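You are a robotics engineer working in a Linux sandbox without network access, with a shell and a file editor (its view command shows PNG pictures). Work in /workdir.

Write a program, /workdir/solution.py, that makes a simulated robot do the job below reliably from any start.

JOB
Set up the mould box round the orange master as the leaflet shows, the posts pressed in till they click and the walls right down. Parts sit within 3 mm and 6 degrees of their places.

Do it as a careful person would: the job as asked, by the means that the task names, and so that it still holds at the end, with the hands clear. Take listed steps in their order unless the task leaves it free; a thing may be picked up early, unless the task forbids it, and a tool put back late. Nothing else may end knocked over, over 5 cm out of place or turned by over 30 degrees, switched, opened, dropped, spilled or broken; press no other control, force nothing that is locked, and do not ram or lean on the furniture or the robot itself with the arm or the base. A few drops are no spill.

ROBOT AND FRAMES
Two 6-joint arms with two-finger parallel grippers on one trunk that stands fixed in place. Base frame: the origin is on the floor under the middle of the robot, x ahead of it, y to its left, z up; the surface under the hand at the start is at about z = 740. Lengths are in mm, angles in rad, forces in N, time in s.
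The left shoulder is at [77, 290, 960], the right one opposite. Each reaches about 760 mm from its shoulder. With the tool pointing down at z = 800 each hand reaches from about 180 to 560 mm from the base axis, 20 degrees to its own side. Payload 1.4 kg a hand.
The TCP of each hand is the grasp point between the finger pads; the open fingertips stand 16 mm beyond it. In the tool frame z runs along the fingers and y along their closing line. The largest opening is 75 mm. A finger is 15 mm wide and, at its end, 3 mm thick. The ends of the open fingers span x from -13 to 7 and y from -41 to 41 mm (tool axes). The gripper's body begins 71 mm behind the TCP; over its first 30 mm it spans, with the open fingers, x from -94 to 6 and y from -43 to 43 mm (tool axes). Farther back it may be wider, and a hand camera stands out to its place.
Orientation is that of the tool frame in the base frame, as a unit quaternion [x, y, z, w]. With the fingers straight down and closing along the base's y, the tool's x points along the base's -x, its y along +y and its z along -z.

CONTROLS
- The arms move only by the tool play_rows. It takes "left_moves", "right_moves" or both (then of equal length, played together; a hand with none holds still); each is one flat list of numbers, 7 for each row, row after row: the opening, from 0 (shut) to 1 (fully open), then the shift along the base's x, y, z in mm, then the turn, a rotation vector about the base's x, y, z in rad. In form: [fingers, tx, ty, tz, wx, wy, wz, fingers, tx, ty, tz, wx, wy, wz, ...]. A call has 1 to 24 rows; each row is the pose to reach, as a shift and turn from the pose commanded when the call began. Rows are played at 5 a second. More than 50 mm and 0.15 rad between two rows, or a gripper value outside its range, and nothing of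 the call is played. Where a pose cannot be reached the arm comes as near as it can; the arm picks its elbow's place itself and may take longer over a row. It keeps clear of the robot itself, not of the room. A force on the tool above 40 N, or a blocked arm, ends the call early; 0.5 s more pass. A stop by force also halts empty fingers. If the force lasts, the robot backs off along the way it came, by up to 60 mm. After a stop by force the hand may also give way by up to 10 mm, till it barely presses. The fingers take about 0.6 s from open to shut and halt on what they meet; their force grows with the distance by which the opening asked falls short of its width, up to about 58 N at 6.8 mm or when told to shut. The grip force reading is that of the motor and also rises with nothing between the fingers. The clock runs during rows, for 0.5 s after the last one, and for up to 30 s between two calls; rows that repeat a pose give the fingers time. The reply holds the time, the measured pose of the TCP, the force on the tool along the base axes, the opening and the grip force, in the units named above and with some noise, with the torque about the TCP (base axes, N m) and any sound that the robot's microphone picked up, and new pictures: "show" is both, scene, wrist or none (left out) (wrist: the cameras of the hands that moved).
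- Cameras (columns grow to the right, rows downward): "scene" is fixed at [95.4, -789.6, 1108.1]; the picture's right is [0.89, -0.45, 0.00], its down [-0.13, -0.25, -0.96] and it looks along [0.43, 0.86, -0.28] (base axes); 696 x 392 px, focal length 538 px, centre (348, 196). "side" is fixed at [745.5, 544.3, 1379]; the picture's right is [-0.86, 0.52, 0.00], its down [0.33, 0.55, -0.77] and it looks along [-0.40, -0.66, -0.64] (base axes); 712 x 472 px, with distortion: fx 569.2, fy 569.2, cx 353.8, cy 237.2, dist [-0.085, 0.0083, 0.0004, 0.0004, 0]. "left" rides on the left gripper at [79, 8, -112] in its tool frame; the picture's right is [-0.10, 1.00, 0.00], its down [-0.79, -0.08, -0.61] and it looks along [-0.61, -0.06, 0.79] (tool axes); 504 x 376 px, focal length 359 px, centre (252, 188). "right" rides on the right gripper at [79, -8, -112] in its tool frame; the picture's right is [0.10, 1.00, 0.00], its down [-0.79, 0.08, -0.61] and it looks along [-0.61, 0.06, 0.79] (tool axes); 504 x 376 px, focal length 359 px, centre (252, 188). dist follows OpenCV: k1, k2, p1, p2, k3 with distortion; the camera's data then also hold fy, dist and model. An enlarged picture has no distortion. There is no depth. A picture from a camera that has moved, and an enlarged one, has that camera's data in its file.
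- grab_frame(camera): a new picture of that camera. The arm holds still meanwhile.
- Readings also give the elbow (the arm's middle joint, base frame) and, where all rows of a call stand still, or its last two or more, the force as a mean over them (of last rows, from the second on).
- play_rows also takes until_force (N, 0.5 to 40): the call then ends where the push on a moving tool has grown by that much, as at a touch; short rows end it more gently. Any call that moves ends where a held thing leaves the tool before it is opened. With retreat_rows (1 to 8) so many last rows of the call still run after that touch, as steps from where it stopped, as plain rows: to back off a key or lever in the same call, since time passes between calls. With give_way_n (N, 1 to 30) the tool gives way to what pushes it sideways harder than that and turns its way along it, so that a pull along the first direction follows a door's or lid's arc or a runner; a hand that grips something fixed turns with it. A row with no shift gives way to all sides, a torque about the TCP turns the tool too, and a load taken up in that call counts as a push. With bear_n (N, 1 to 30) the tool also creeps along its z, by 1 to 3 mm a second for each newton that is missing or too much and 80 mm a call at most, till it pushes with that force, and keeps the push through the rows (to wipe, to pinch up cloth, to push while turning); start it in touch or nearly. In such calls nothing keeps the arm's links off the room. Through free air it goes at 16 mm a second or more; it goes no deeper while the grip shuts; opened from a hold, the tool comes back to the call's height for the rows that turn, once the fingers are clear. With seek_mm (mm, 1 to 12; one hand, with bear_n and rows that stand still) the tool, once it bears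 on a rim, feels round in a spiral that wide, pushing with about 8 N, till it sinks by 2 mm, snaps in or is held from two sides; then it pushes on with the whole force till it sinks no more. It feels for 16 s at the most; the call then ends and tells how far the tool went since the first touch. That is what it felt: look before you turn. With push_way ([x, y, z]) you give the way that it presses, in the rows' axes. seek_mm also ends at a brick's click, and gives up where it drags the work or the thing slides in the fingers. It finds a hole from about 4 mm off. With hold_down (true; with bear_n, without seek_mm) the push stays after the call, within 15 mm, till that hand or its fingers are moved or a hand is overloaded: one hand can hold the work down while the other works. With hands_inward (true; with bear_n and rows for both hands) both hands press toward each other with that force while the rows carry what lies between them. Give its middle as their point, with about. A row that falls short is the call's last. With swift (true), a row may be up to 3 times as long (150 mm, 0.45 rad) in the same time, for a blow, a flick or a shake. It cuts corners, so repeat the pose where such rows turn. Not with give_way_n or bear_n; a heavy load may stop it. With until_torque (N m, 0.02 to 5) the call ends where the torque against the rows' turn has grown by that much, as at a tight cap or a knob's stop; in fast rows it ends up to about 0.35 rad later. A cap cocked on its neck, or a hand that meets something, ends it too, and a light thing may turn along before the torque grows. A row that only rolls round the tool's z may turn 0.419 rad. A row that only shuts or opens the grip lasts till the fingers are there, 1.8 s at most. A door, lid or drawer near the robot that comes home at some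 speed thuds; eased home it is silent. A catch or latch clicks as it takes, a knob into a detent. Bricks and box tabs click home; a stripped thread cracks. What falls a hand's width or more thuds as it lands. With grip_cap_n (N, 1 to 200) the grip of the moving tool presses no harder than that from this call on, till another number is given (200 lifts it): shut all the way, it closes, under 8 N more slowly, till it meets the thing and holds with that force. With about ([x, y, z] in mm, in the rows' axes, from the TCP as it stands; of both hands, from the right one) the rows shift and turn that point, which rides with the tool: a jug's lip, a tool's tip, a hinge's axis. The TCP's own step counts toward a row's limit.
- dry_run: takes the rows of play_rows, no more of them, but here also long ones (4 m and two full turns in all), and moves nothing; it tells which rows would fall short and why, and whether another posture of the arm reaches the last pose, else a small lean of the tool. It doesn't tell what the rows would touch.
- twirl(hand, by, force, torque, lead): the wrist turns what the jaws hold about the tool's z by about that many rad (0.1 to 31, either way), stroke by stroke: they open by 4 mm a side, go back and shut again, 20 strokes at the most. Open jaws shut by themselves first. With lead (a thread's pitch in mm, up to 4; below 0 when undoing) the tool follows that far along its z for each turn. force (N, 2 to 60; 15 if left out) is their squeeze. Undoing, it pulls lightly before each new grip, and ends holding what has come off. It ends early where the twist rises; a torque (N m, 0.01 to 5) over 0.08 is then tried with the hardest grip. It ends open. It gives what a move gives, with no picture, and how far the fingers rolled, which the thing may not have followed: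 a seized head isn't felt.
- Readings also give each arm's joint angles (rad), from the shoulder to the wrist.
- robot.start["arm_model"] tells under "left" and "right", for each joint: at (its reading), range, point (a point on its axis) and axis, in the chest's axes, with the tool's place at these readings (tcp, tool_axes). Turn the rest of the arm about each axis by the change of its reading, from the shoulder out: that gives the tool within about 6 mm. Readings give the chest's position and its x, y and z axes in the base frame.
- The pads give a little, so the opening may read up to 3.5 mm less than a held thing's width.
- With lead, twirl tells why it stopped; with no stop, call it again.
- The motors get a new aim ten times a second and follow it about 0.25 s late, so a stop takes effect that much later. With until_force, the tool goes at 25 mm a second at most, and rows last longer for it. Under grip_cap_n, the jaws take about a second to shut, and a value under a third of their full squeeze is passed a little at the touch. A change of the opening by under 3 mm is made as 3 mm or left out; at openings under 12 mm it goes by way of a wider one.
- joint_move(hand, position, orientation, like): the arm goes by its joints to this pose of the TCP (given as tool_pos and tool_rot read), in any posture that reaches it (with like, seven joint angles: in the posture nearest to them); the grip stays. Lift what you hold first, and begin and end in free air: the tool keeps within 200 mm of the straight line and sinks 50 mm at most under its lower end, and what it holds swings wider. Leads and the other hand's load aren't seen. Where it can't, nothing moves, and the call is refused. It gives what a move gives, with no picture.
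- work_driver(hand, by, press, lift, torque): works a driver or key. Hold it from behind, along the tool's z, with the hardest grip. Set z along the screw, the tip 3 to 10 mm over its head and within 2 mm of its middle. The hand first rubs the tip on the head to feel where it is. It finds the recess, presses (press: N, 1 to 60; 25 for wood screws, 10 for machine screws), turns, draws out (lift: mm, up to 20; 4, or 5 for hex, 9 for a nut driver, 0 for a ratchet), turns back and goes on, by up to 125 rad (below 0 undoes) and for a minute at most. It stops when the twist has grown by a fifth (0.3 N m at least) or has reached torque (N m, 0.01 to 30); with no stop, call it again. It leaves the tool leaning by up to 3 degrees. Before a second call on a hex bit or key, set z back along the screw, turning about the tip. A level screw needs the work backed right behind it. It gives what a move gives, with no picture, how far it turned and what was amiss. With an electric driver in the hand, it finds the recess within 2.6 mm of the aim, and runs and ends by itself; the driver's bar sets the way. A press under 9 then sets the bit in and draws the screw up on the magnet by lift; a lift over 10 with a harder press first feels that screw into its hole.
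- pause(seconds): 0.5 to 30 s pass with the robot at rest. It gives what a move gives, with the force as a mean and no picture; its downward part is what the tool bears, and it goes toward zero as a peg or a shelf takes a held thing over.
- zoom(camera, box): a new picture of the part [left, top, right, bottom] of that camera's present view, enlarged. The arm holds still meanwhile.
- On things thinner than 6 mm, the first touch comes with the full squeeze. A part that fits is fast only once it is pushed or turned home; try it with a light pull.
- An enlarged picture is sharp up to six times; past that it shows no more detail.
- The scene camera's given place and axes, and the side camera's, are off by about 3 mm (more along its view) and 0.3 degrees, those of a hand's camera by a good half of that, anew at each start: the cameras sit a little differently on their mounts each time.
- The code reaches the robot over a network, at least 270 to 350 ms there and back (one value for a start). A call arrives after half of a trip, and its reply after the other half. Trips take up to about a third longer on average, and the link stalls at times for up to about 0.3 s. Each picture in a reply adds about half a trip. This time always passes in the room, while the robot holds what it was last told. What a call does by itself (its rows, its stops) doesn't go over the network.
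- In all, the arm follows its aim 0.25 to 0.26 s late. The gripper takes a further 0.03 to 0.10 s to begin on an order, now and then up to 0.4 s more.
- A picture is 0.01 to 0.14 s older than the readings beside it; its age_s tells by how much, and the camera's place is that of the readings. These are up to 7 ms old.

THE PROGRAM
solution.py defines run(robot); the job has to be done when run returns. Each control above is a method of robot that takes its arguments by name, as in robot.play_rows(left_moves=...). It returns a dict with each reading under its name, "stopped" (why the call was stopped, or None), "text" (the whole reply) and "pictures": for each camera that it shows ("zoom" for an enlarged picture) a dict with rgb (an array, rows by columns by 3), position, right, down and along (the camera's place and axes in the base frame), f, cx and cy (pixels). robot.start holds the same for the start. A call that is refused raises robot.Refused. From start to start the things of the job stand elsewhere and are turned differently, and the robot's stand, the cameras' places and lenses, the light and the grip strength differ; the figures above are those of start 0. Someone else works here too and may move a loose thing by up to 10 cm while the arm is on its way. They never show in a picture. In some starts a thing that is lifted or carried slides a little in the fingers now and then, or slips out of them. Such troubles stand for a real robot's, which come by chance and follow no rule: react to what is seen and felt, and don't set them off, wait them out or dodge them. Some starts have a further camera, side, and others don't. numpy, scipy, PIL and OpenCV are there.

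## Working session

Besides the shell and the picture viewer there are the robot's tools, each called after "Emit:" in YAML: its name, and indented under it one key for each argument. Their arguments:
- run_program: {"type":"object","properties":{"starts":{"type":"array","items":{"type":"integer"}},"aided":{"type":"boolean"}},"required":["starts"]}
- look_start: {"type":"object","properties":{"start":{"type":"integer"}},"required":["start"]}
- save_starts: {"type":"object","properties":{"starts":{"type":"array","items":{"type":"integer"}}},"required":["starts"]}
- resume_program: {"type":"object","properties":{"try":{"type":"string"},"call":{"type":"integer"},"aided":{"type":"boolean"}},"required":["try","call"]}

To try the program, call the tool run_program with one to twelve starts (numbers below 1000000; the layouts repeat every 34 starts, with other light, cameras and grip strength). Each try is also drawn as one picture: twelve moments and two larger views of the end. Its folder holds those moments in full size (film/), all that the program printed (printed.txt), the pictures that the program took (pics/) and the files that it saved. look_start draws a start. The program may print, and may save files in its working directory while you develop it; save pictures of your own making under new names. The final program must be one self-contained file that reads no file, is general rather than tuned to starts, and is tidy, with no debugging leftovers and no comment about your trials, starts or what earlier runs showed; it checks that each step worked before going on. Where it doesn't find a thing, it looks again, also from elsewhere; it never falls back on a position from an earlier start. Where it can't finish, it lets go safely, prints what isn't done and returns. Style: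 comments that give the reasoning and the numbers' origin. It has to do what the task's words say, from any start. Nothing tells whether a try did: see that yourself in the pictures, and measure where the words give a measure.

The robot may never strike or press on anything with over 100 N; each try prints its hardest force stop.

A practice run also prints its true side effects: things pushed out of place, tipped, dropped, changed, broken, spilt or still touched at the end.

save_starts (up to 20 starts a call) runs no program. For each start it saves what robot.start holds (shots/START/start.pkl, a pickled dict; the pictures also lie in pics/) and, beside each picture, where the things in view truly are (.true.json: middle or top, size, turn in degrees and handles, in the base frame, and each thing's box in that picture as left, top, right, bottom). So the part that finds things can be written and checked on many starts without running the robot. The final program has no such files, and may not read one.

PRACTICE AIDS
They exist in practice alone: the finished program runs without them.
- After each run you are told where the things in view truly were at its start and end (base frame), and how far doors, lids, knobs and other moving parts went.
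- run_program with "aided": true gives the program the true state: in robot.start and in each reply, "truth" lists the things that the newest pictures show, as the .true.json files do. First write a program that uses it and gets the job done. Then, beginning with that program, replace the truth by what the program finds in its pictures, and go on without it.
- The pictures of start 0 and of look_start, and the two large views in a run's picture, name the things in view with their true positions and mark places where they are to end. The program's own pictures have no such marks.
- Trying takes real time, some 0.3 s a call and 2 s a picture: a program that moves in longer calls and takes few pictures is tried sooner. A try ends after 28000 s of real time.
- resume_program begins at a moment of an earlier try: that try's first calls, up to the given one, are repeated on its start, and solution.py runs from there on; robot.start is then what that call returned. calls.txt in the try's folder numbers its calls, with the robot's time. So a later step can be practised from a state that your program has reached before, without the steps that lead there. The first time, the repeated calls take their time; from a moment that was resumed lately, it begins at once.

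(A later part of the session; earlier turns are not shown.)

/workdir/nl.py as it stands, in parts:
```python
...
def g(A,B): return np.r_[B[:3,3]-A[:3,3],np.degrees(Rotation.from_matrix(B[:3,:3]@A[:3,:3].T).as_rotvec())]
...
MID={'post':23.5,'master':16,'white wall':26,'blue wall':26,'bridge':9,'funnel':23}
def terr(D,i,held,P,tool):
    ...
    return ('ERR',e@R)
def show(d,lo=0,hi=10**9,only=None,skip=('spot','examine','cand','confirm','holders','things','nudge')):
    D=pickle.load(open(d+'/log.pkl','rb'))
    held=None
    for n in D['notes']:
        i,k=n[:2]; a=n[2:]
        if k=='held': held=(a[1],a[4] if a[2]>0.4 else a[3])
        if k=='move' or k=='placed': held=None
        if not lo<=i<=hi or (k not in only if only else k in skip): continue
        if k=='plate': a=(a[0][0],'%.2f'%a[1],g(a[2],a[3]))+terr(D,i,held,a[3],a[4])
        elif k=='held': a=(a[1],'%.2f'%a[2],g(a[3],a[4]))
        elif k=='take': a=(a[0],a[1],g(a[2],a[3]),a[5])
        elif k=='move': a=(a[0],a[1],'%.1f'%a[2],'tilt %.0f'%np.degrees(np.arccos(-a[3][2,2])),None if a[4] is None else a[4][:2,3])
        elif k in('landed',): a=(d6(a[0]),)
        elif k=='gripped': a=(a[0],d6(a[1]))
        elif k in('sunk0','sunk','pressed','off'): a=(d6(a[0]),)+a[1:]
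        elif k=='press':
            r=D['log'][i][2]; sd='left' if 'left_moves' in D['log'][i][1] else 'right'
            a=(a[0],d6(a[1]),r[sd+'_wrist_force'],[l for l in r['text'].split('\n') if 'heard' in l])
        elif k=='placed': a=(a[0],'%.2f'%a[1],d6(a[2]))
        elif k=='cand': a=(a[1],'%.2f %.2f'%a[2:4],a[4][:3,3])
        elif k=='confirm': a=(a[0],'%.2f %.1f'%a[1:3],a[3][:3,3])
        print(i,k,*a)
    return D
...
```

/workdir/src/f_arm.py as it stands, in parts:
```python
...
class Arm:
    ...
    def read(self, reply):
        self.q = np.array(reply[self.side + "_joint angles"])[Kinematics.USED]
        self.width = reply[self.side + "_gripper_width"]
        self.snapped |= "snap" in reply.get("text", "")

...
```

```bash
cd /workdir && cat src/a_kin.py src/d_find.py ed.py; ls; ls tries 2>/dev/null | tail -5
```

```text
from functools import lru_cache
from itertools import product

import numpy as np
import cv2
from scipy.linalg import block_diag
from scipy.optimize import least_squares
from scipy.spatial import ConvexHull
from scipy.spatial.transform import Rotation

UP = np.array([0.0, 0.0, 1.0])
DEG = np.pi / 180


# ---------------------------------------------------------------- poses (4 x 4, mm)

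def pose(R=None, p=(0, 0, 0)):
    T = np.eye(4)
    if R is not None:
        T[:3, :3] = R
    T[:3, 3] = p
    return T


def inv(T):
    R = T[:3, :3].T
    return pose(R, -R @ T[:3, 3])


def rot(v):
    return cv2.Rodrigues(np.asarray(v, float))[0]


def rotvec(R):
    return Rotation.from_matrix(R).as_rotvec()


def rot_z(a):
    return rot([0, 0, a])


def apply(T, pts):
    return np.asarray(pts, float) @ T[:3, :3].T + T[:3, 3]


def shifted(T, d):
    return pose(T[:3, :3], T[:3, 3] + d)


def unit(v):
    v = np.asarray(v, float)
    return v / np.maximum(np.linalg.norm(v, axis=-1, keepdims=True), 1e-12)


def wrap(a, period=2 * np.pi):
    return (a + period / 2) % period - period / 2


def gap(A, B):
    """Shift and turn (base axes) that take pose A to pose B."""
    return B[:3, 3] - A[:3, 3], rotvec(B[:3, :3] @ A[:3, :3].T)


def nudged(T, shift, turn):
    return pose(rot(turn) @ T[:3, :3], T[:3, 3] + shift)


def between(A, B, s):
    shift, turn = gap(A, B)
    return nudged(A, s * shift, s * turn)


# ---------------------------------------------------------------- kinematics

class Kinematics:
    """Closed-form model of one arm: a swivel, three parallel pitch joints, wrist yaw and roll.

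    The link lengths are those of robot.start["arm_model"], turned back to the straight posture.
    """
    SHOULDER_OUT, UPPER, FORE, WRIST = 20.0, 264.0, (245.0, 60.0), 74.0
    TCP = np.array([44.0, 0.0, 166.3])      # from the crossing of the last two axes, tool axes
    LEAST_BEND = 0.4                        # a straighter elbow adds 10 mm of reach and steers badly
    USED = [0, 1, 3, 4, 5, 6]               # the third of the seven readings is no joint
    HOME = np.array([0, 0.3, 1.56, 1.27, 1.57, 0])      # the hand straight down, ahead of its shoulder

    def __init__(self, start, side, gains=np.zeros(6)):
        model = start["arm_model"][side]
        self.sign = float(np.sign(model["axis"][0][2]))
        self.origin = self.shoulder = np.array([*model["point"][0][:2], model["point"][1][2]]) + np.round(start["chest position"])
        self.low, self.high = np.array(model["range"])[self.USED].T
        # The true joint angles less their readings: in the home posture, and for each rad away from it.
        self.offsets, self.gains = np.zeros(6), gains
        self.home = self.forward(self.HOME)[:3, 3]

    def errors(self, q):
        return self.offsets + self.gains * (q - self.HOME)

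    def set_offsets(self, offsets):
        """Measured on the robot: whatever the offsets, the TCP's place reads true in the home posture."""
        self.offsets, self.origin = offsets, self.shoulder
        self.origin = self.shoulder + self.home - self.forward(self.HOME)[:3, 3]

    def chain(self, q):
        """For joint angles (n, 6): tool poses (n, 4, 4), and a point and the direction of each axis."""
        q = np.atleast_2d(q + self.errors(q))
        n = len(q)
        az = self.sign * q[:, 0]
        out = np.stack([np.cos(az), np.sin(az), np.zeros(n)], 1)
        side = np.cross(UP, out)

        def pitched(a):
            c, s = np.cos(a)[:, None], np.sin(a)[:, None]
            return c * out - s * UP, s * out + c * UP

        shoulder = self.origin + self.SHOULDER_OUT * out
        elbow = shoulder + self.UPPER * pitched(q[:, 1])[1]
        ahead, above = pitched(q[:, 1] + q[:, 2] - np.pi / 2)
        wrist = elbow + self.FORE[0] * ahead + self.FORE[1] * above
        ahead, above = pitched(q[:, 1] + q[:, 2] + q[:, 3] - np.pi / 2)
        cross = wrist + self.WRIST * ahead
        yaw = (-self.sign * (q[:, 4] - np.pi / 2))[:, None]
        z = np.cos(yaw) * ahead + np.sin(yaw) * side
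        y0 = np.cross(above, z)
        roll = (self.sign * q[:, 5])[:, None]
        x = -np.cos(roll) * above + np.sin(roll) * y0
        T = np.tile(np.eye(4), (n, 1, 1))
        T[:, :3, :3] = np.stack([x, np.cross(z, x), z], 2)
        T[:, :3, 3] = cross + T[:, :3, :3] @ self.TCP
        points = np.stack([np.tile(self.origin, (n, 1)), shoulder, elbow, wrist, cross, cross], 1)
        axes = np.stack([np.tile(self.sign * UP, (n, 1)), side, side, side, -self.sign * above, self.sign * z], 1)
        return T, points, axes

    def forward(self, q):
        return self.chain(q)[0][0]

    def jacobian(self, q, point):
        """Shift (mm) and turn of a point that rides with the tool, per rad of each joint: (6, 6)."""
        _, points, axes = self.chain(q)
        return np.hstack([np.cross(axes[0], point - points[0]), axes[0]]).T

    def inverse(self, T):
        """Joint angles (n, 6), elbow up, and the least distance (rad) to a limit: below 0 if out of reach.

        For a pose out of reach the angles are those of a near pose within the limits.
        """
        T = np.asarray(T).reshape(-1, 4, 4)
        R = T[:, :3, :3]
        w = T[:, :3, 3] - R @ self.TCP - self.origin
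        az = np.arctan2(w[:, 1], w[:, 0])
        out = np.stack([np.cos(az), np.sin(az), np.zeros(len(T))], 1)
        side = np.cross(UP, out)
        x, z = R[:, :, 0], R[:, :, 2]
        yaw = np.arcsin(np.clip((z * side).sum(1), -1, 1))
        pitch = wrap(np.arctan2(-z[:, 2], (z * out).sum(1)) - 0.8) + 0.8
        above = np.sin(pitch)[:, None] * out + np.cos(pitch)[:, None] * UP
        roll = np.arctan2((x * np.cross(above, z)).sum(1), -(x * above).sum(1))
        r = np.hypot(w[:, 0], w[:, 1]) - self.SHOULDER_OUT - self.WRIST * np.cos(pitch)
        h = w[:, 2] + self.WRIST * np.sin(pitch)
        fore, kink = np.hypot(*self.FORE), np.arctan2(self.FORE[0], self.FORE[1])
        c = (r * r + h * h - self.UPPER ** 2 - fore ** 2) / (2 * self.UPPER * fore)
        least = self.LEAST_BEND + self.errors(self.LEAST_BEND - kink + np.pi / 2)[2]
        spare = np.where(c < 1, np.arccos(np.clip(c, -1, 1)), 1 - c) - least
        bend = np.maximum(spare, 0) + least
        q2 = np.arctan2(r, h) - np.arctan2(fore * np.sin(bend), self.UPPER + fore * np.cos(bend))
        q3 = bend - kink + np.pi / 2
        q = np.stack([self.sign * az, q2, q3, pitch - q2 - q3 + np.pi / 2,
                      np.pi / 2 - self.sign * yaw, self.sign * roll], 1)
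        q -= self.errors(q) / (1 + self.gains)
        margin = np.minimum(np.minimum(q - self.low, self.high - q).min(1), spare)
        return np.clip(q, self.low, self.high), margin


# ---------------------------------------------------------------- finding things

# Least and greatest tints (see View.tints) of each colour, as measured under varied light.
COLOURS = {"metal": ((-0.25, 0.07, -0.35), (0.02, 0.40, 0.7)),
           "white": ((-0.20, 0.09, -0.45), (-0.02, 0.35, 0.6)),
           "dark": ((-0.25, 0.15, -1.1), (-0.05, 0.42, -0.25)),
           "blue": ((-1.0, 0.42, -1.5), (-0.24, 1.2, 0.2)),
           "yellow": ((-0.1, -2.0, -1.0), (0.2, -0.42, 0.3)),
           "orange": ((0.33, -0.8, -1.4), (0.85, -0.06, -0.15)),
           "red": ((0.50, 0.0, -2.0), (2.0, 0.5, -0.4)),
           "brown": ((0.03, -0.25, -0.8), (0.2, -0.02, -0.08))}


def colour_map(view, colour):
    """How well (0 to 1) each pixel has the colour."""
    if colour not in view.maps:
        low, high = np.array(COLOURS[colour], np.float32)
        off = np.maximum(np.maximum(low - view.tints(), view.tints() - high), 0) / np.float32([0.05, 0.05, 0.15])
        view.maps[colour] = np.exp(-0.5 * (off ** 2).sum(2)) * view.clear()
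    return view.maps[colour]


def pixels_at(view, points, spots):
    """Columns and rows of points (n, 3) or (m, n, 3), turned about z and shifted by each of the spots (m, 3: x, y, yaw)."""
    c, s = np.cos(spots[:, 2:]), np.sin(spots[:, 2:])
    x, y, z = np.moveaxis(points, -1, 0)
    x, y = c * x - s * y + spots[:, :1], s * x + c * y + spots[:, 1:2]
    u, v, w = (a * x + b * y + (c * z + d) for a, b, c, d in inv(view.pose)[:3].tolist())
    w = float(view.f) / np.maximum(w, 1)
    return u * w + float(view.centre[0]), v * w + float(view.centre[1])


def lookup(image, u, v):
    return cv2.remap(image, u.astype(np.float32), v.astype(np.float32), cv2.INTER_NEAREST)


def coloured(view, kind, points, spots):
    """At each spot the share of the points in sight that have the kind's colour; less if many are out of sight."""
    u, v = pixels_at(view, points.astype(np.float32), spots)
    return lookup(colour_map(view, kind.colour), u, v).sum(1) / np.maximum(lookup(view.clear(), u, v).sum(1), 0.6 * len(points))


@lru_cache(None)
def templates(kind, rest):
    """Edge points and directions of a resting thing, seen from every 15 degrees round and 12 degrees off the vertical."""
    T, found = kind.rests[rest], np.zeros((24, 7, 2, 72, 3), np.float32)
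    for i, j in np.ndindex(*found.shape[:2]):
        eye = apply(inv(T), rot_z(i * 15 * DEG) @ rot([0, (j + 0.3) * 12 * DEG, 0]) @ (300 * UP) + TABLE * UP)
        points, tangents, weights = kind.shape.edges(eye)
        keep = ~kind.shape.hides(eye, points, -0.12) & (np.abs((unit(points - eye) * tangents).sum(1)) < 0.95)
        if T[2, 3] > TABLE + 1 and T[2, 2] > 0.9:           # what stands in a holder shows only above it
            keep &= apply(T, points)[:, 2] > TABLE + HOLDER_TOP
        share = np.cumsum(weights * keep)
        some = np.searchsorted(share, (np.arange(72) + 0.5) / 72 * share[-1])
        found[i, j] = apply(T, points[some]), tangents[some] @ T[:3, :3].T
    return found


def edge_scores(view, kind, rest, spots, blur):
    """For each spot how well the picture has edges where, and as, the thing would show them."""
    to_eye = view.pose[:2, 3] - spots[:, :2]
    round_about = np.round((np.arctan2(to_eye[:, 1], to_eye[:, 0]) - spots[:, 2]) / (15 * DEG)).astype(int) % 24
    slant = np.minimum(np.arctan2(np.hypot(*to_eye.T), view.pose[2, 3] - TABLE) // (12 * DEG), 6).astype(int)
    points, tangents = np.moveaxis(templates(kind, rest)[round_about, slant], 1, 0)
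    (u, v), (u1, v1) = pixels_at(view, points, spots), pixels_at(view, points + tangents, spots)
    layer = np.round(np.arctan2(u - u1, v1 - v) / (np.pi / 8)) % 8
    seen = lookup(view.clear(), u, v)
    found = lookup(view.edge_map(blur).reshape(-1, view.size[0]), u, v + layer * int(view.size[1]))
    return (found * seen).sum(1) / np.maximum(seen.sum(1), 0.8 * seen.shape[1])


def search(view, kind, centre, radius, slack=2.0, most=6):
    """The likeliest poses of things of a kind that rest within `radius` of `centre`, as (score, pose), best first.

    Spots are tried every `slack` mm, which is also how far an edge may lie from where it is expected.
    """
    steps = np.arange(-radius, radius + 1, slack)
    grid = np.stack(np.meshgrid(steps, steps), -1).reshape(-1, 2)
    grid = grid[np.hypot(*grid.T) <= radius] + centre[:2]
    found = []
    for rest, T in enumerate(kind.rests):
        skin, upright = kind.skin(T), abs(T[2, 2]) > 0.9
        size = np.hypot(*apply(T, kind.corners)[:, :2].T).max()
        period = 2 * np.pi / (len(kind.turns) if upright else 1)
        yaws = [0.0] if kind.round and upright else np.linspace(0, period, int(period * size / (1.3 * slack)) + 1, endpoint=False)
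        # Colour sifts the spots cheaply: first at the thing's middle, then all over it.
        # A patch of the colour that is far larger than the thing, such as a leaflet, is left out.
        pixels, scale = view.project(np.c_[grid, np.full(len(grid), skin[:, 2].mean())]), view.f / (view.pose[2, 3] - TABLE)
        near, far = (sample(cv2.blur(colour_map(view, kind.colour), (1 + int(mm * scale),) * 2)
                            / (cv2.blur(view.clear(), (1 + int(mm * scale),) * 2) + 0.01), pixels) for mm in (14, 3.5 * size))
        spots = grid[view.inside(pixels) & (near > 0.25) & (far < 0.7)]
        spots = np.c_[np.repeat(spots, len(yaws), 0), np.tile(yaws, len(spots))].astype(np.float32)
        for first in range(0, len(spots), 10000):
            some = spots[first:first + 10000]
            colour = coloured(view, kind, skin, some)
            some, colour = some[colour > 0.5], colour[colour > 0.5]
            if len(some):
                scores = edge_scores(view, kind, rest, some, int(np.clip(round(0.7 * slack * scale), 1, 8))) * np.sqrt(colour)
                found += [(scores[i], pose(rot_z(some[i, 2]), [*some[i, :2], 0]) @ T) for i in apart(some[:, :2], scores, most)]
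    middles = np.array([apply(T, kind.middle)[:2] for _, T in found]).reshape(-1, 2)
    return [found[i] for i in apart(middles, np.array([score for score, _ in found]), most)]


def apart(places, scores, most):
    """Indices of the best scores, each at least 16 mm from a better one; no two parts' middles can be nearer."""
    chosen, scores = [], scores.copy()
    while len(chosen) < most and len(scores) and scores.max() > 0:
        chosen.append(scores.argmax())
        scores[np.hypot(*(places - places[chosen[-1]]).T) < 16] = 0
    return chosen
def sub(f,a,b,n=1):
    f='/workdir/src/'+f; s=open(f).read(); assert s.count(a)>=1,(f,a); open(f,'w').write(s.replace(a,b) if n==0 else s.replace(a,b,n))
def cut(f,a,b,new):
    """replace from the start of a up to the start of b"""
    f='/workdir/src/'+f; s=open(f).read(); i=s.index(a); j=s.index(b,i+1) if b else len(s); open(f,'w').write(s[:i]+new+s[j:])
__pycache__
build.sh
cal0.pkl
cals.pkl
data.py
dev.py
ed.py
exp1.py
exp2.py
exp3.py
exp4.py
exp5.py
exp6.py
exp7.py
exp8.py
exp_base.py
feas.py
feas2.py
h_job_v1.py
m1.py
m2.py
m3.py
m4.py
m5.py
m6.py
m7.py
m8.py
maps.py
mont.py
nl.py
ov.py
pics
plate_par.pkl
plate_sg.pkl
q.py
runs
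search.pkl
shots
sight.pkl
solution.py
src
start0
t1.py
t10.py
t11.py
t12.py
t13.py
t14.py
t15.py
t16.py
t17.py
t18.py
t19.py
t2.py
t20.py
t3.py
t4.py
t5.py
t6.py
t7.py
t8.py
t9.py
truth.py
```

```bash
cd /workdir && cat data.py; ls runs | tail -5; ls runs/$(ls runs | tail -1) | head; python3 - <<'E'
import re
s=open('nl.py').read()
s=s.replace('''def show(d,''','''def jerr(D,i,name,T,P):
    """estimate - truth of the part relative to the plate"""
    tr=None
    for j in (i,i-1):
        tr=D['log'][j][2].get('truth')
        if tr and any('base plate' in t['name'] for t in tr) and any(name in t['name'] for t in tr): break
    if not tr: return ()
    m=T[:3,3]+T[:3,2]*MID[name]
    pl=[t for t in tr if 'base plate' in t['name']]; pa=[t for t in tr if name in t['name'] and 'holder' not in t['name']]
    if not pl or not pa: return ()
    pa=min(pa,key=lambda t:np.linalg.norm(t['centre']-m))
    e=(m-P[:3,3]-[0,0,12])-(np.array(pa['centre'])-pl[0]['centre'])
    R=T[:3,:3] if name in('white wall','blue wall','bridge') else np.eye(3)
    return ('ERR',e@R)
def show(d,''')
s=s.replace("        elif k=='held': a=","        elif k=='joint': a=(a[0],np.array2string(a[1],precision=2),a[2],g(a[3],a[4]))+jerr(D,i,a[0],a[4],a[5])\n        elif k=='held': a=")
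s=s.replace("a=(a[0][0],'%.2f'%a[1],g(a[2],a[3]))+terr(D,i,held,a[3],a[4])","a=(a[0][0],'%.2f'%a[1],g(a[2],a[3]))")
open('nl.py','w').write(s)
E
free -m
```

```text
from feas import *
class Fake:
    def __init__(s,start): s.start=start
def load_run(d):
    D=pickle.load(open(d+'/log.pkl','rb')); by={}
    for f in glob.glob(d+'/pics/*.png'):
        a=np.array(Image.open(f).convert('RGB')); by[hashlib.md5(a.tobytes()).hexdigest()]=(a,f)
    for name,kw,r in D['log']:
        for p in (r.get('pictures') or {}).values():
            if p['rgb'] in by: p['rgb'],p['file']=by[p['rgb']]
    return D
def all_truth(D):
    seen={}
    for name,kw,r in D['log']:
        for t in r.get('truth') or []:
            if 'size' in t: seen[(t['name'],tuple(np.round(np.array(t['centre'])/8)))]=t
    out=[]
    for t in seen.values():
        if not any(o['name']==t['name'] and np.linalg.norm(np.subtract(o['centre'],t['centre']))<5 for o in out): out.append(t)
    return out
RUNS=sorted(glob.glob('runs/00[89]_start*'))
def setup(d):
    D=load_run(d); rob=Fake(D['log'][0][2]); arms={s:Arm(rob,s) for s in('left','right')}
    cal=pickle.load(open('cals.pkl','rb'))[d]
    for s,a in arms.items(): a.true.offsets,a.mount=cal[s]
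    pics=[(kw['camera'],r['pictures'][kw['camera']]) for n,kw,r in D['log'] if n=='grab_frame']
    views=[arms[c].view(p) for c,p in pics]
    things=true_things(all_truth(D)); P=[t for t in things if t.kind is PLATE][0].T
    rng=np.random.default_rng(0)
    Q=max((fit(views[6],PLATE.shape,nudged(P,rng.normal(size=3)*[6,6,0],np.zeros(3)),(20,20,.1,.01,.01,4),12) for r in range(12)),key=lambda x:x[1])[0]
    for t in things: t.T=Q@inv(P)@t.T
    return arms,views,things
RUNS=[r for r in RUNS if not r.endswith('45')]
014_start75
014_start76
014_start77
014_start78
014_start79
calls.txt
film
film.png
log.pkl
pics
printed.txt
solution.py
               total        used        free      shared  buff/cache   available
Mem:            3984         347        3511          13         356        3636
Swap:              0           0           0
```

Emit:
run_program:
  starts: [70,75,76,69]
  aided: true

```text
start 70: the program ran to its end; ended at 1600 s after 952 calls; force stops 0; side effects: none; picture: runs/015_start70/film.png
truly, at the start (base frame, mm): mould base plate middle [454.0, 16.0, 752.0], turned -99.0 degrees; fluted master model middle [481.0, 328.0, 756.0], turned 88.0 degrees; long white wall middle [474.0, -179.0, 774.0], turned -91.0 degrees; notched blue wall middle [522.0, -180.0, 774.0], turned -91.0 degrees; long white wall middle [570.0, -181.0, 774.0], turned -91.0 degrees; notched blue wall middle [618.0, -182.0, 774.0], turned -91.0 degrees; yellow bridge bar middle [634.0, 117.0, 749.0], turned -139.0 degrees; red pouring funnel middle [627.0, 333.0, 763.0], turned 174.0 degrees; slotted corner post middle [326.0, 202.0, 750.0], turned 104.0 degrees; slotted corner post middle [381.0, 168.0, 750.0], turned 88.0 degrees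; slotted corner post middle [488.0, 230.0, 783.0], turned -90.0 degrees; slotted corner post middle [488.0, 178.0, 783.0], turned -90.0 degrees; small orange stud middle [441.0, -462.0, 760.0], turned -90.0 degrees; large teal stud middle [441.0, -420.0, 760.0], turned -90.0 degrees; small orange stud middle [441.0, -378.0, 760.0], turned -90.0 degrees; stud holder middle [462.0, -420.0, 749.0], turned -90.0 degrees
truly, at the end (base frame, mm): mould base plate middle [454.0, 16.0, 752.0], turned -99.0 degrees; fluted master model middle [454.0, 16.0, 772.0], turned -11.0 degrees; long white wall middle [495.0, 10.0, 782.0], turned -99.0 degrees; notched blue wall middle [445.0, -39.0, 782.0], turned 171.0 degrees; long white wall middle [412.0, 23.0, 782.0], turned -99.0 degrees; notched blue wall middle [462.0, 70.0, 782.0], turned 171.0 degrees; yellow bridge bar middle [453.0, 16.0, 805.0], turned 81.0 degrees; red pouring funnel middle [453.0, 16.0, 822.0], turned 74.0 degrees; slotted corner post middle [404.0, -32.0, 780.0], turned 171.0 degrees; slotted corner post middle [421.0, 77.0, 780.0], turned 171.0 degrees; slotted corner post middle [487.0, -45.0, 780.0], turned -99.0 degrees; slotted corner post middle [504.0, 64.0, 780.0], turned 81.0 degrees; post holder middle [462.0, 204.0, 750.0], turned -90.0 degrees; wall holder middle [548.0, -181.0, 750.0], turned -92.0 degrees; funnel holder middle [566.0, 255.0, 752.0], turned -90.0 degrees; mould box leaflet middle [813.0, -3.0, 873.0], turned -91.0 degrees
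cal 14 [0.6 0.7 0.6 0.7 1.8 1.2 0.6 1.  0.5 0.4 0.7 1.  1.4 1.1] [array([ 0.2, -0.1,  0.1, -0.4,  2.1,  2.6]), array([-0.3, -0.1,  0.2,  0.9, -0.3,  1.7])]
TROUBLE Moved no way was found to move a post 302
TROUBLE Moved no way was found to move a post 419
TROUBLE Moved no way was found to move a post 546
built 11
cpu 189 s, wall 841 s, 952 calls {'play_rows': [404, 366.3], 'joint_move': [2, 0.4], 'grab_frame': [206, 104.6], 'zoom': [340, 177.8]}

start 75: the program ran to its end; ended at 1162 s after 649 calls; force stops 0; side effects: none; picture: runs/015_start75/film.png
truly, at the start (base frame, mm): mould base plate middle [361.0, 34.0, 752.0], turned 180.0 degrees; fluted master model middle [368.0, 417.0, 756.0], turned -22.0 degrees; long white wall middle [387.0, -158.0, 774.0], turned -95.0 degrees; notched blue wall middle [435.0, -162.0, 774.0], turned -95.0 degrees; long white wall middle [483.0, -166.0, 774.0], turned -95.0 degrees; notched blue wall middle [531.0, -170.0, 774.0], turned -95.0 degrees; yellow bridge bar middle [543.0, 119.0, 749.0], turned -27.0 degrees; red pouring funnel middle [507.0, 22.0, 763.0], turned -55.0 degrees; slotted corner post middle [400.0, 280.0, 750.0], turned 61.0 degrees; slotted corner post middle [327.0, 197.0, 750.0], turned -150.0 degrees; slotted corner post middle [465.0, 304.0, 750.0], turned -174.0 degrees; slotted corner post middle [490.0, 207.0, 783.0], turned -94.0 degrees; small orange stud middle [441.0, -412.0, 760.0], turned -90.0 degrees; large teal stud middle [441.0, -370.0, 760.0], turned -90.0 degrees; small orange stud middle [441.0, -328.0, 760.0], turned -90.0 degrees; post holder middle [466.0, 235.0, 750.0], turned -94.0 degrees
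truly, at the end (base frame, mm): mould base plate middle [361.0, 34.0, 752.0], turned 180.0 degrees; fluted master model middle [361.0, 34.0, 772.0], turned -22.0 degrees; long white wall middle [361.0, -8.0, 782.0], turned 180.0 degrees; notched blue wall middle [306.0, 34.0, 782.0], turned -90.0 degrees; long white wall middle [361.0, 76.0, 782.0], turned 180.0 degrees; notched blue wall middle [416.0, 34.0, 782.0], turned -90.0 degrees; yellow bridge bar middle [360.0, 35.0, 805.0], turned 0.0 degrees; red pouring funnel middle [359.0, 35.0, 822.0], turned 6.0 degrees; slotted corner post middle [416.0, 76.0, 780.0], turned 90.0 degrees; slotted corner post middle [306.0, 76.0, 780.0], turned 90.0 degrees; slotted corner post middle [306.0, -8.0, 780.0], turned 90.0 degrees; slotted corner post middle [416.0, -8.0, 780.0], turned -90.0 degrees; wall holder middle [459.0, -164.0, 750.0], turned -95.0 degrees; post holder middle [466.0, 235.0, 750.0], turned -94.0 degrees; small orange stud middle [441.0, -328.0, 760.0], turned -90.0 degrees; large teal stud middle [441.0, -370.0, 760.0], turned -90.0 degrees
cal 14 [0.5 0.8 0.4 0.6 1.1 1.2 0.6 1.  0.8 1.6 1.9 1.6 2.1 1.6] [array([ 0.1,  0.1, -0.4, -0.1,  0.9, -4.8]), array([-0.8,  1. , -0.3, -1.8, -1.4, -1.5])]
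built 11
cpu 90 s, wall 559 s, 649 calls {'play_rows': [332, 295.4], 'joint_move': [3, 0.6], 'grab_frame': [142, 76.6], 'zoom': [172, 91.3]}

start 76: the program ran to its end; ended at 1477 s after 846 calls; force stops 0; side effects: mould end is still touched; picture: runs/015_start76/film.png
truly, at the start (base frame, mm): mould base plate middle [391.0, 7.0, 752.0], turned -36.0 degrees; fluted master model middle [573.0, 332.0, 756.0], turned 160.0 degrees; long white wall middle [458.0, -200.0, 774.0], turned -83.0 degrees; notched blue wall middle [506.0, -194.0, 774.0], turned -83.0 degrees; long white wall middle [553.0, -189.0, 774.0], turned -83.0 degrees; notched blue wall middle [601.0, -183.0, 774.0], turned -83.0 degrees; yellow bridge bar middle [581.0, 20.0, 749.0], turned -42.0 degrees; red pouring funnel middle [661.0, 162.0, 772.0], turned -70.0 degrees; slotted corner post middle [369.0, 295.0, 750.0], turned 54.0 degrees; slotted corner post middle [365.0, 185.0, 750.0], turned -45.0 degrees; slotted corner post middle [452.0, 264.0, 750.0], turned 0.0 degrees; slotted corner post middle [478.0, 164.0, 783.0], turned -90.0 degrees; post holder middle [452.0, 190.0, 750.0], turned -90.0 degrees; small orange stud middle [441.0, -462.0, 760.0], turned -90.0 degrees; large teal stud middle [441.0, -420.0, 760.0], turned -90.0 degrees; small orange stud middle [441.0, -378.0, 760.0], turned -90.0 degrees
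truly, at the end (base frame, mm): mould base plate middle [391.0, 7.0, 752.0], turned -36.0 degrees; fluted master model middle [390.0, 7.0, 772.0], turned 124.0 degrees; long white wall middle [415.0, 41.0, 782.0], turned -36.0 degrees; notched blue wall middle [346.0, 38.0, 782.0], turned -125.0 degrees; long white wall middle [367.0, -28.0, 782.0], turned -35.0 degrees; notched blue wall middle [433.0, -27.0, 838.0], turned -126.0 degrees; yellow bridge bar middle [581.0, 20.0, 749.0], turned -42.0 degrees; red pouring funnel middle [661.0, 162.0, 772.0], turned -70.0 degrees; slotted corner post middle [411.0, -59.0, 780.0], turned 56.0 degrees; slotted corner post middle [322.0, 5.0, 780.0], turned 55.0 degrees; slotted corner post middle [371.0, 73.0, 780.0], turned 54.0 degrees; slotted corner post middle [460.0, 9.0, 780.0], turned -126.0 degrees; wall holder middle [531.0, -191.0, 750.0], turned -83.0 degrees; post holder middle [452.0, 190.0, 750.0], turned -90.0 degrees; funnel holder middle [661.0, 162.0, 752.0], turned -70.0 degrees; yellow centre cover middle [579.0, -365.0, 745.0], turned -90.0 degrees
cal 14 [0.7 0.9 0.6 1.3 0.8 1.  1.3 1.2 0.5 0.9 0.8 1.4 1.4 1.3] [array([-0. ,  0.1, -0. , -2.4,  1.5,  2.9]), array([-0.2,  0.5, -0.5, -0.1,  0.1, -0.7])]
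TROUBLE Trouble the left arm stopped: stopped in row 8 (left hand): the held thing left the tool; the commanded pose is now the measured one 208
  lost post
TROUBLE Trouble the left arm stopped: stopped in row 4 (left hand): the held thing left the tool; the commanded pose is now the measured one 488
  lost post
TROUBLE Awkward the blue wall can't be set there as it is held 847
built 8
cpu 152 s, wall 735 s, 846 calls {'play_rows': [392, 344.5], 'joint_move': [6, 1.5], 'grab_frame': [192, 98.2], 'zoom': [256, 132.8]}

start 69: the program ran to its end; ended at 1166 s after 618 calls; force stops 0; side effects: none; picture: runs/015_start69/film.png
truly, at the start (base frame, mm): mould base plate middle [397.0, -4.0, 752.0], turned 161.0 degrees; fluted master model middle [564.0, 156.0, 756.0], turned 128.0 degrees; long white wall middle [448.0, -191.0, 774.0], turned -114.0 degrees; notched blue wall middle [492.0, -210.0, 774.0], turned -114.0 degrees; long white wall middle [536.0, -230.0, 774.0], turned -114.0 degrees; notched blue wall middle [580.0, -249.0, 774.0], turned -114.0 degrees; yellow bridge bar middle [585.0, -41.0, 749.0], turned -76.0 degrees; red pouring funnel middle [677.0, 235.0, 763.0], turned 45.0 degrees; slotted corner post middle [366.0, 222.0, 750.0], turned 125.0 degrees; slotted corner post middle [360.0, 163.0, 750.0], turned 147.0 degrees; slotted corner post middle [479.0, 270.0, 750.0], turned 139.0 degrees; slotted corner post middle [478.0, 164.0, 783.0], turned -90.0 degrees; small orange stud middle [441.0, -462.0, 760.0], turned -90.0 degrees; large teal stud middle [441.0, -420.0, 760.0], turned -90.0 degrees; small orange stud middle [441.0, -378.0, 760.0], turned -90.0 degrees; large teal stud middle [483.0, -462.0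, 760.0], turned -90.0 degrees
truly, at the end (base frame, mm): mould base plate middle [397.0, -4.0, 752.0], turned 161.0 degrees; fluted master model middle [397.0, -4.0, 772.0], turned 108.0 degrees; long white wall middle [412.0, 35.0, 782.0], turned 161.0 degrees; notched blue wall middle [449.0, -22.0, 782.0], turned -109.0 degrees; long white wall middle [384.0, -44.0, 782.0], turned 161.0 degrees; notched blue wall middle [345.0, 14.0, 782.0], turned -109.0 degrees; yellow bridge bar middle [397.0, -4.0, 805.0], turned -19.0 degrees; red pouring funnel middle [397.0, -3.0, 822.0], turned 41.0 degrees; slotted corner post middle [436.0, -62.0, 780.0], turned 161.0 degrees; slotted corner post middle [332.0, -26.0, 780.0], turned 71.0 degrees; slotted corner post middle [359.0, 53.0, 780.0], turned 71.0 degrees; slotted corner post middle [463.0, 17.0, 780.0], turned -109.0 degrees; post holder middle [452.0, 190.0, 750.0], turned -90.0 degrees; wall holder middle [514.0, -220.0, 750.0], turned -114.0 degrees; small orange stud middle [441.0, -378.0, 760.0], turned -90.0 degrees; small orange stud middle [483.0, -378.0, 760.0], turned -90.0 degrees
cal 14 [1.4 0.7 0.5 0.8 0.4 1.1 0.9 0.7 0.4 0.7 0.8 1.7 1.1 0.8] [array([ 0.3, -0.3,  0.2,  2.3,  1.7,  3.7]), array([ 0.5, -0.1,  0.1, -0.4,  2.4, -3. ])]
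built 11
cpu 96 s, wall 575 s, 618 calls {'play_rows': [333, 319.1], 'joint_move': [2, 0.5], 'grab_frame': [127, 68.8], 'zoom': [156, 85.6]}
```

```bash
cd /workdir && python3 nl.py runs/015_start76 740 850 | cut -c1-170; 
```

```text
740 landed [-0.6 -1.3  1.4 -0.5  0.4 -0.4]
741 gripped 4.1 [ 0.9 -1.1  3.8 -0.4 -0.1 -0.4]
747 plate r 0.66 [-1.7 -0.6 -1.7  0.1 -0.1  0.2]
747 plate l 0.53 [-0.1 -0.8 -3.1  0.  -0.5 -0.4]
747 held white wall 0.51 [ 2.2 -1.   0.   0.3 -0.7 -0.1]
747 joint white wall [0.68 0.38 0.65 0.53] 2 [-0.1  0.   0.1  0.4  0.5 -0. ] ERR [-0.3  0.3 -0.3]
750 plate r 0.62 [-0.  -0.   0.3 -0.  -0.  -0.1]
750 plate l 0.55 [ 1.6 -0.2 -1.4 -0.1 -0.6 -0.7]
750 held white wall 0.53 [-0.4  0.3 -0.5 -0.  -0.3  0. ]
750 joint white wall [0.71 0.48 0.61 0.54] 2 [ 0.4 -0.2 -0.3 -0.  -0.1 -0. ] ERR [ 0.3  0.8 -0.4]
750 hover [ 0.8  1.9 -1.2  0.4 -0.1  0.6]
755 plate r 0.64 [ 1.5 -1.2  0.8  0.1 -0.2 -0.4]
755 plate l 0.54 [ 1.4  0.  -1.6  0.1 -0.6 -0.7]
755 held white wall 0.52 [ 0.5  0.1  0.3  0.   0.1 -0. ]
755 joint white wall [0.72 0.49 0.62 0.54] 2 [ 0.1 -0.  -0.1  0.  -0.   0. ] ERR [ 0.  -0.3 -0.6]
755 hover [-2.6  1.8 -0.5  0.6  0.5  0.4]
759 plate r 0.59 [-0.3 -0.2 -0.4  0.1 -0.  -0.1]
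759 plate l 0.54 [-0.3  1.4 -2.2  0.1 -0.5 -0.4]
759 held white wall 0.54 [ 0.5 -0.  -0.5  0.  -0.  -0.1]
759 joint white wall [0.68 0.46 0.57 0.53] 2 [ 0.5 -0.3 -0.3  0.1  0.  -0.1] ERR [0.3 0.7 0.3]
759 hover [-0.9  0.8 -0.   0.4  0.4  0.2]
760 sunk0 [-1.  -0.2 47.9  0.1  1.1 -0.3]
761 press 0 [ 0.1  0.1 43.   0.2  0.5  0.1] [2.1, 0.4, -0.6] []
762 press 2 [-1.4 -0.6 29.6  0.   0.8  0.3] [-4.2, -1.6, -0.1] []
764 plate r 0.62 [-1.7  0.2  0.1 -0.2  0.   0.1]
764 plate l 0.55 [-0.4  1.8 -1.4 -0.  -0.5 -0.4]
764 held white wall 0.65 [ 0.4  0.4 -0.1 -0.  -0.1  0.1]
764 joint white wall [0.75 0.62 0.62 0.54] 2 [ 0.1 -0.   0.1  0.1  0.1  0. ] ERR [-0.3  0.5 -0.4]
764 sunk [ 0.  -0.2 29.5  0.2  0.7  0.1]
765 press 0 [-0.5  2.   8.1  0.4  0.3  0.1] [0.2, 0.0, 0.3] []
766 press 3 [-0.7  0.6 -0.4  0.2  0.5  0.1] [0.3, 0.5, 5.6] []
768 plate r 0.57 [-0.8 -0.2 -0.7 -0.3 -0.1  0. ]
768 plate l 0.53 [ 1.2  1.6 -1.5  0.  -0.6 -0.6]
768 held white wall 0.78 [ 0.6 -0.8 -0.  -0.   0.9  0. ]
768 joint white wall [0.79 0.56 0.53] 1 [-0.3  0.2  0.1  0.2  0.3  0. ] ERR [-1.4  0.5  0.4]
768 pressed [-1.1  0.7  0.3  1.2  1.5  0. ] False
774 plate r 0.55 [ 1.   0.6  1.7  0.2  0.1 -0.1]
774 plate l 0.54 [ 2.   1.9 -0.8  0.3 -0.5 -0.6]
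774 joint white wall [0.93 0.82 0.55 0.53] 2 [ 0.   0.  -0.3 -0.2  0.2  0.1] ERR [-0.9  0.6 -0.2]
774 placed white wall 0.93 [-0.  -0.  -0.2 -0.3  0.2  0.1]
774 move blue wall right 2.0 tilt 12 [55.  0.]
779 take right blue wall [-0.5 -3.7  1.  -0.   0.  -0.5] 23.0
781 near 0.64 [-1.2  3.2  2. ]
782 landed [-0.5  0.   0.6  0.7 -0.1 -0.2]
783 gripped 4.1 [ 1.1  0.5  1.9  0.5 -0.4 -0.1]
788 plate r 0.61 [ 1.4  1.3 -0.1  0.1 -0.1 -0.1]
788 plate l 0.59 [ 3.1 -1.8  3.5  0.3 -0.4 -0.1]
788 held blue wall 0.52 [-0.3  0.1  1.3  0.3  0.4 -0.2]
788 joint blue wall [0.58 0.52 0.61 0.57] 2 [-0.1 -0.1  0.3  0.   0.  -0. ] ERR [ 0.2 -0.4  0.3]
791 plate r 0.59 [ 1.1 -1.5  0.2  0.   0.1 -0.4]
791 plate l 0.58 [ 1.9 -3.2  3.8  0.1 -0.2  0.1]
791 held blue wall 0.50 [-0.8 -0.9  0.2  0.1 -0.3 -0.3]
791 joint blue wall [0.59 0.58 0.59 0.57] 2 [ 0.1 -0.   0.1  0.   0.  -0.1] ERR [ 0.5 -0.4  0.1]
791 hover [ 1.   2.1 -2.1  0.1 -0.1  1. ]
795 plate r 0.60 [ 0.5  0.1  0.4  0.1 -0.2  0.2]
795 plate l 0.58 [ 0.9 -1.8  3.5  0.1 -0.3  0.5]
795 held blue wall 0.47 [ 1.3  0.6  0.1 -0.2  0.4  0. ]
795 joint blue wall [0.57 0.5  0.6  0.57] 2 [ 0.5  0.4 -0.2  0.2 -0.2 -0.1] ERR [ 0.4 -0.2 -0.2]
795 hover [-0.6  0.6 -0.9 -0.3  0.2  0.1]
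796 sunk0 [-1.9 -1.7 43.9 -1.6  1.2 -0.1]
797 press 0 [ 1.3  2.1 41.9 -0.2  0.2  0.4] [2.4, 3.5, 0.4] []
798 press 2 [-2.5  0.  29.4 -0.9  1.3  0.5] [-2.6, -1.3, 0.0] []
800 plate r 0.59 [-2.2  0.5 -0.5 -0.2  0.2  0.4]
800 plate l 0.57 [ 0.3 -1.5  3.5  0.1 -0.2  0.4]
800 held blue wall 0.57 [ 0.  -0.  -0.7 -0.   0.  -0.3]
800 joint blue wall [0.57 0.63 0.58 0.57] 2 [ 0.   0.   0.1  0.1  0.  -0. ] ERR [ 0.5 -0.6 -0.3]
800 sunk [-0.2 -0.5 30.7 -0.7  1.   0.4]
801 press 0 [-1.1 -0.   8.7 -0.4  0.8  0.4] [0.6, -1.7, 1.4] []
802 press 3 [-0.8 -1.   0.  -0.5  0.9  0.3] [1.8, 1.2, 5.1] []
804 plate r 0.59 [-0.1 -1.  -0.1 -0.   0.2 -0. ]
804 plate l 0.58 [ 2.6 -1.9  4.1  0.1 -0.5  0.1]
804 held blue wall 0.71 [-11.7  -0.1  10.2   0.6  -4.8   0.9]
804 joint blue wall [0.72 0.06 0.59 0.57] 2 [ 1.4  1.7 -1.4  0.4 -0.6 -0.5] ERR [ 13.    0.5 -10.4]
804 pressed [ 8.7 12.7 -9.5  3.6 -3.2 -1.3] False
810 plate r 0.60 [ 1.3  0.9  0.7  0.2 -0.1 -0.1]
810 plate l 0.57 [ 2.8 -0.7  4.2  0.2 -0.7  0.1]
810 joint blue wall [0.78 0.6  0.57] 1 [-0.1 -0.  -0.1  0.2 -0.3  0. ] ERR [0.9 0.4 0.2]
810 placed blue wall 0.78 [-0.2 -0.1 -0.1  0.2 -0.3  0. ]
810 move blue wall right 11.8 tilt 26 [-55.   0.]
814 take right blue wall [ 1.2  0.3 -0.8  0.  -0.   0.3] 29.0
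816 near 0.76 [-0.8  2.3 -0.7]
817 landed [-0.1 -0.2  0.3  0.8 -0.1 -0.3]
818 gripped 4.1 [ 2.8 -0.6  2.9  0.7 -0.9 -0.2]
825 plate r 0.62 [-1.8  0.4 -1.7  0.  -0.4 -0.2]
825 plate l 0.58 [ 0.9 -1.3  0.6  0.1 -0.4  0.2]
825 held blue wall 0.43 [-0.9  0.  -1.8  0.   0.6 -0.4]
825 joint blue wall [0.48 0.51 0.62 0.54] 2 [ 0.4  0.3 -0.   0.2 -0.2 -0.2] ERR [-0.5  0.   1. ]
828 plate r 0.60 [ 0.6 -1.4  0.3 -0.3  0.4  0.1]
828 plate l 0.58 [ 2.8 -1.6  2.1  0.2  0.1  0.4]
828 held blue wall 0.43 [-1.2 -0.7  0.4  0.1 -0.1 -0.2]
828 joint blue wall [0.47 0.47 0.59 0.56] 2 [ 0.1  0.1 -0.1 -0.   0.  -0. ] ERR [ 0.5 -0.5 -0.4]
828 hover [-0.1  0.6 -0.7  0.3 -0.2 -0.2]
829 sunk0 [-0.7  0.1 50.6  0.3 -0.  -0.2]
830 press 0 [ 2.1  1.7 44.9  0.6 -0.6 -0.1] [1.4, 1.3, 0.2] []
831 press 2 [-1.5  0.9 33.6  0.2  0.   0.2] [-1.9, -1.6, 1.0] []
833 plate r 0.63 [-1.5  0.5 -0.1 -0.   0.2  0.5]
833 plate l 0.54 [ 2.5 -0.4  2.   0.5 -0.3  0.4]
833 held blue wall 0.51 [ 0.  -0.1  0.7  0.1  0.   0.2]
833 joint blue wall [0.59 0.55 0.62 0.53] 2 [ 0.2  0.3 -0.3 -0.1 -0.   0.1] ERR [ 0.6 -0.6  0.2]
833 sunk [-0.  -0.1 33.3  0.1 -0.2 -0.5]
834 press 0 [-0.2  0.2 12.3 -0.1  0.  -0.2] [-0.4, -0.9, 0.6] []
835 press 3 [-0.3 -1.  -1.1 -0.2  0.2 -0.2] [0.3, -0.1, 5.0] []
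837 plate r 0.62 [-0.2 -0.4 -0.1  0.   0.1  0. ]
837 plate l 0.55 [ 4.1 -1.4  2.4  0.4 -0.5 -0.2]
837 held blue wall 0.64 [ 3.1  0.2 -6.5 -0.2 24.  -0.5]
837 joint blue wall [0.64 0.13 0.61 0.55] 2 [ 0.8  1.4 -0.7  0.   0.   0.2] ERR [ 6.2 -0.7  3.5]
837 pressed [ -2.5  -3.5   3.1 -19.7  14.    0.8] False
840 press 6 [ 8.8  9.8  7.6  1.6 -2.   0.2] [3.6, 4.2, 4.1] []
842 plate r 0.55 [ 0.3 -1.4 -1.5 -0.9  0.4 -0.6]
842 plate l 0.53 [ 4.4 -1.   2.4  0.5 -0.6 -0.2]
842 held blue wall 0.38 [12.1  0.1 -7.1  0.7  3.1 -0.8]
842 joint blue wall [0.77 0.55 0.55] 1 [-0.2  0.1  0.3 -0.4 -0.1 -0.2] ERR [1.1 1.1 0.6]
842 pressed [ 0.5  0.8  4.6 -1.  -1.5  0.7] False
843 press 9 [-1.3  1.5  3.3 -0.3 -0.3  0.4] [-5.0, -1.7, 17.2] []
845 plate r 0.59 [-1.2 -0.3 -1.7  0.1  0.3 -0. ]
845 plate l 0.53 [ 4.1  0.5  4.   1.3 -1.   0.5]
845 held blue wall 0.81 [ 0.3 -0.   0.3  0.2 -0.5 -0.2]
845 joint blue wall [0.81 0.59 0.54] 1 [ 0.   0.   0.1 -0.1 -0.1  0. ] ERR [1.5 1.8 0.7]
845 pressed [-0.1  2.   4.9 -0.3 -1.2  0.4] False
846 trouble the blue wall can't be set there as it is held
```

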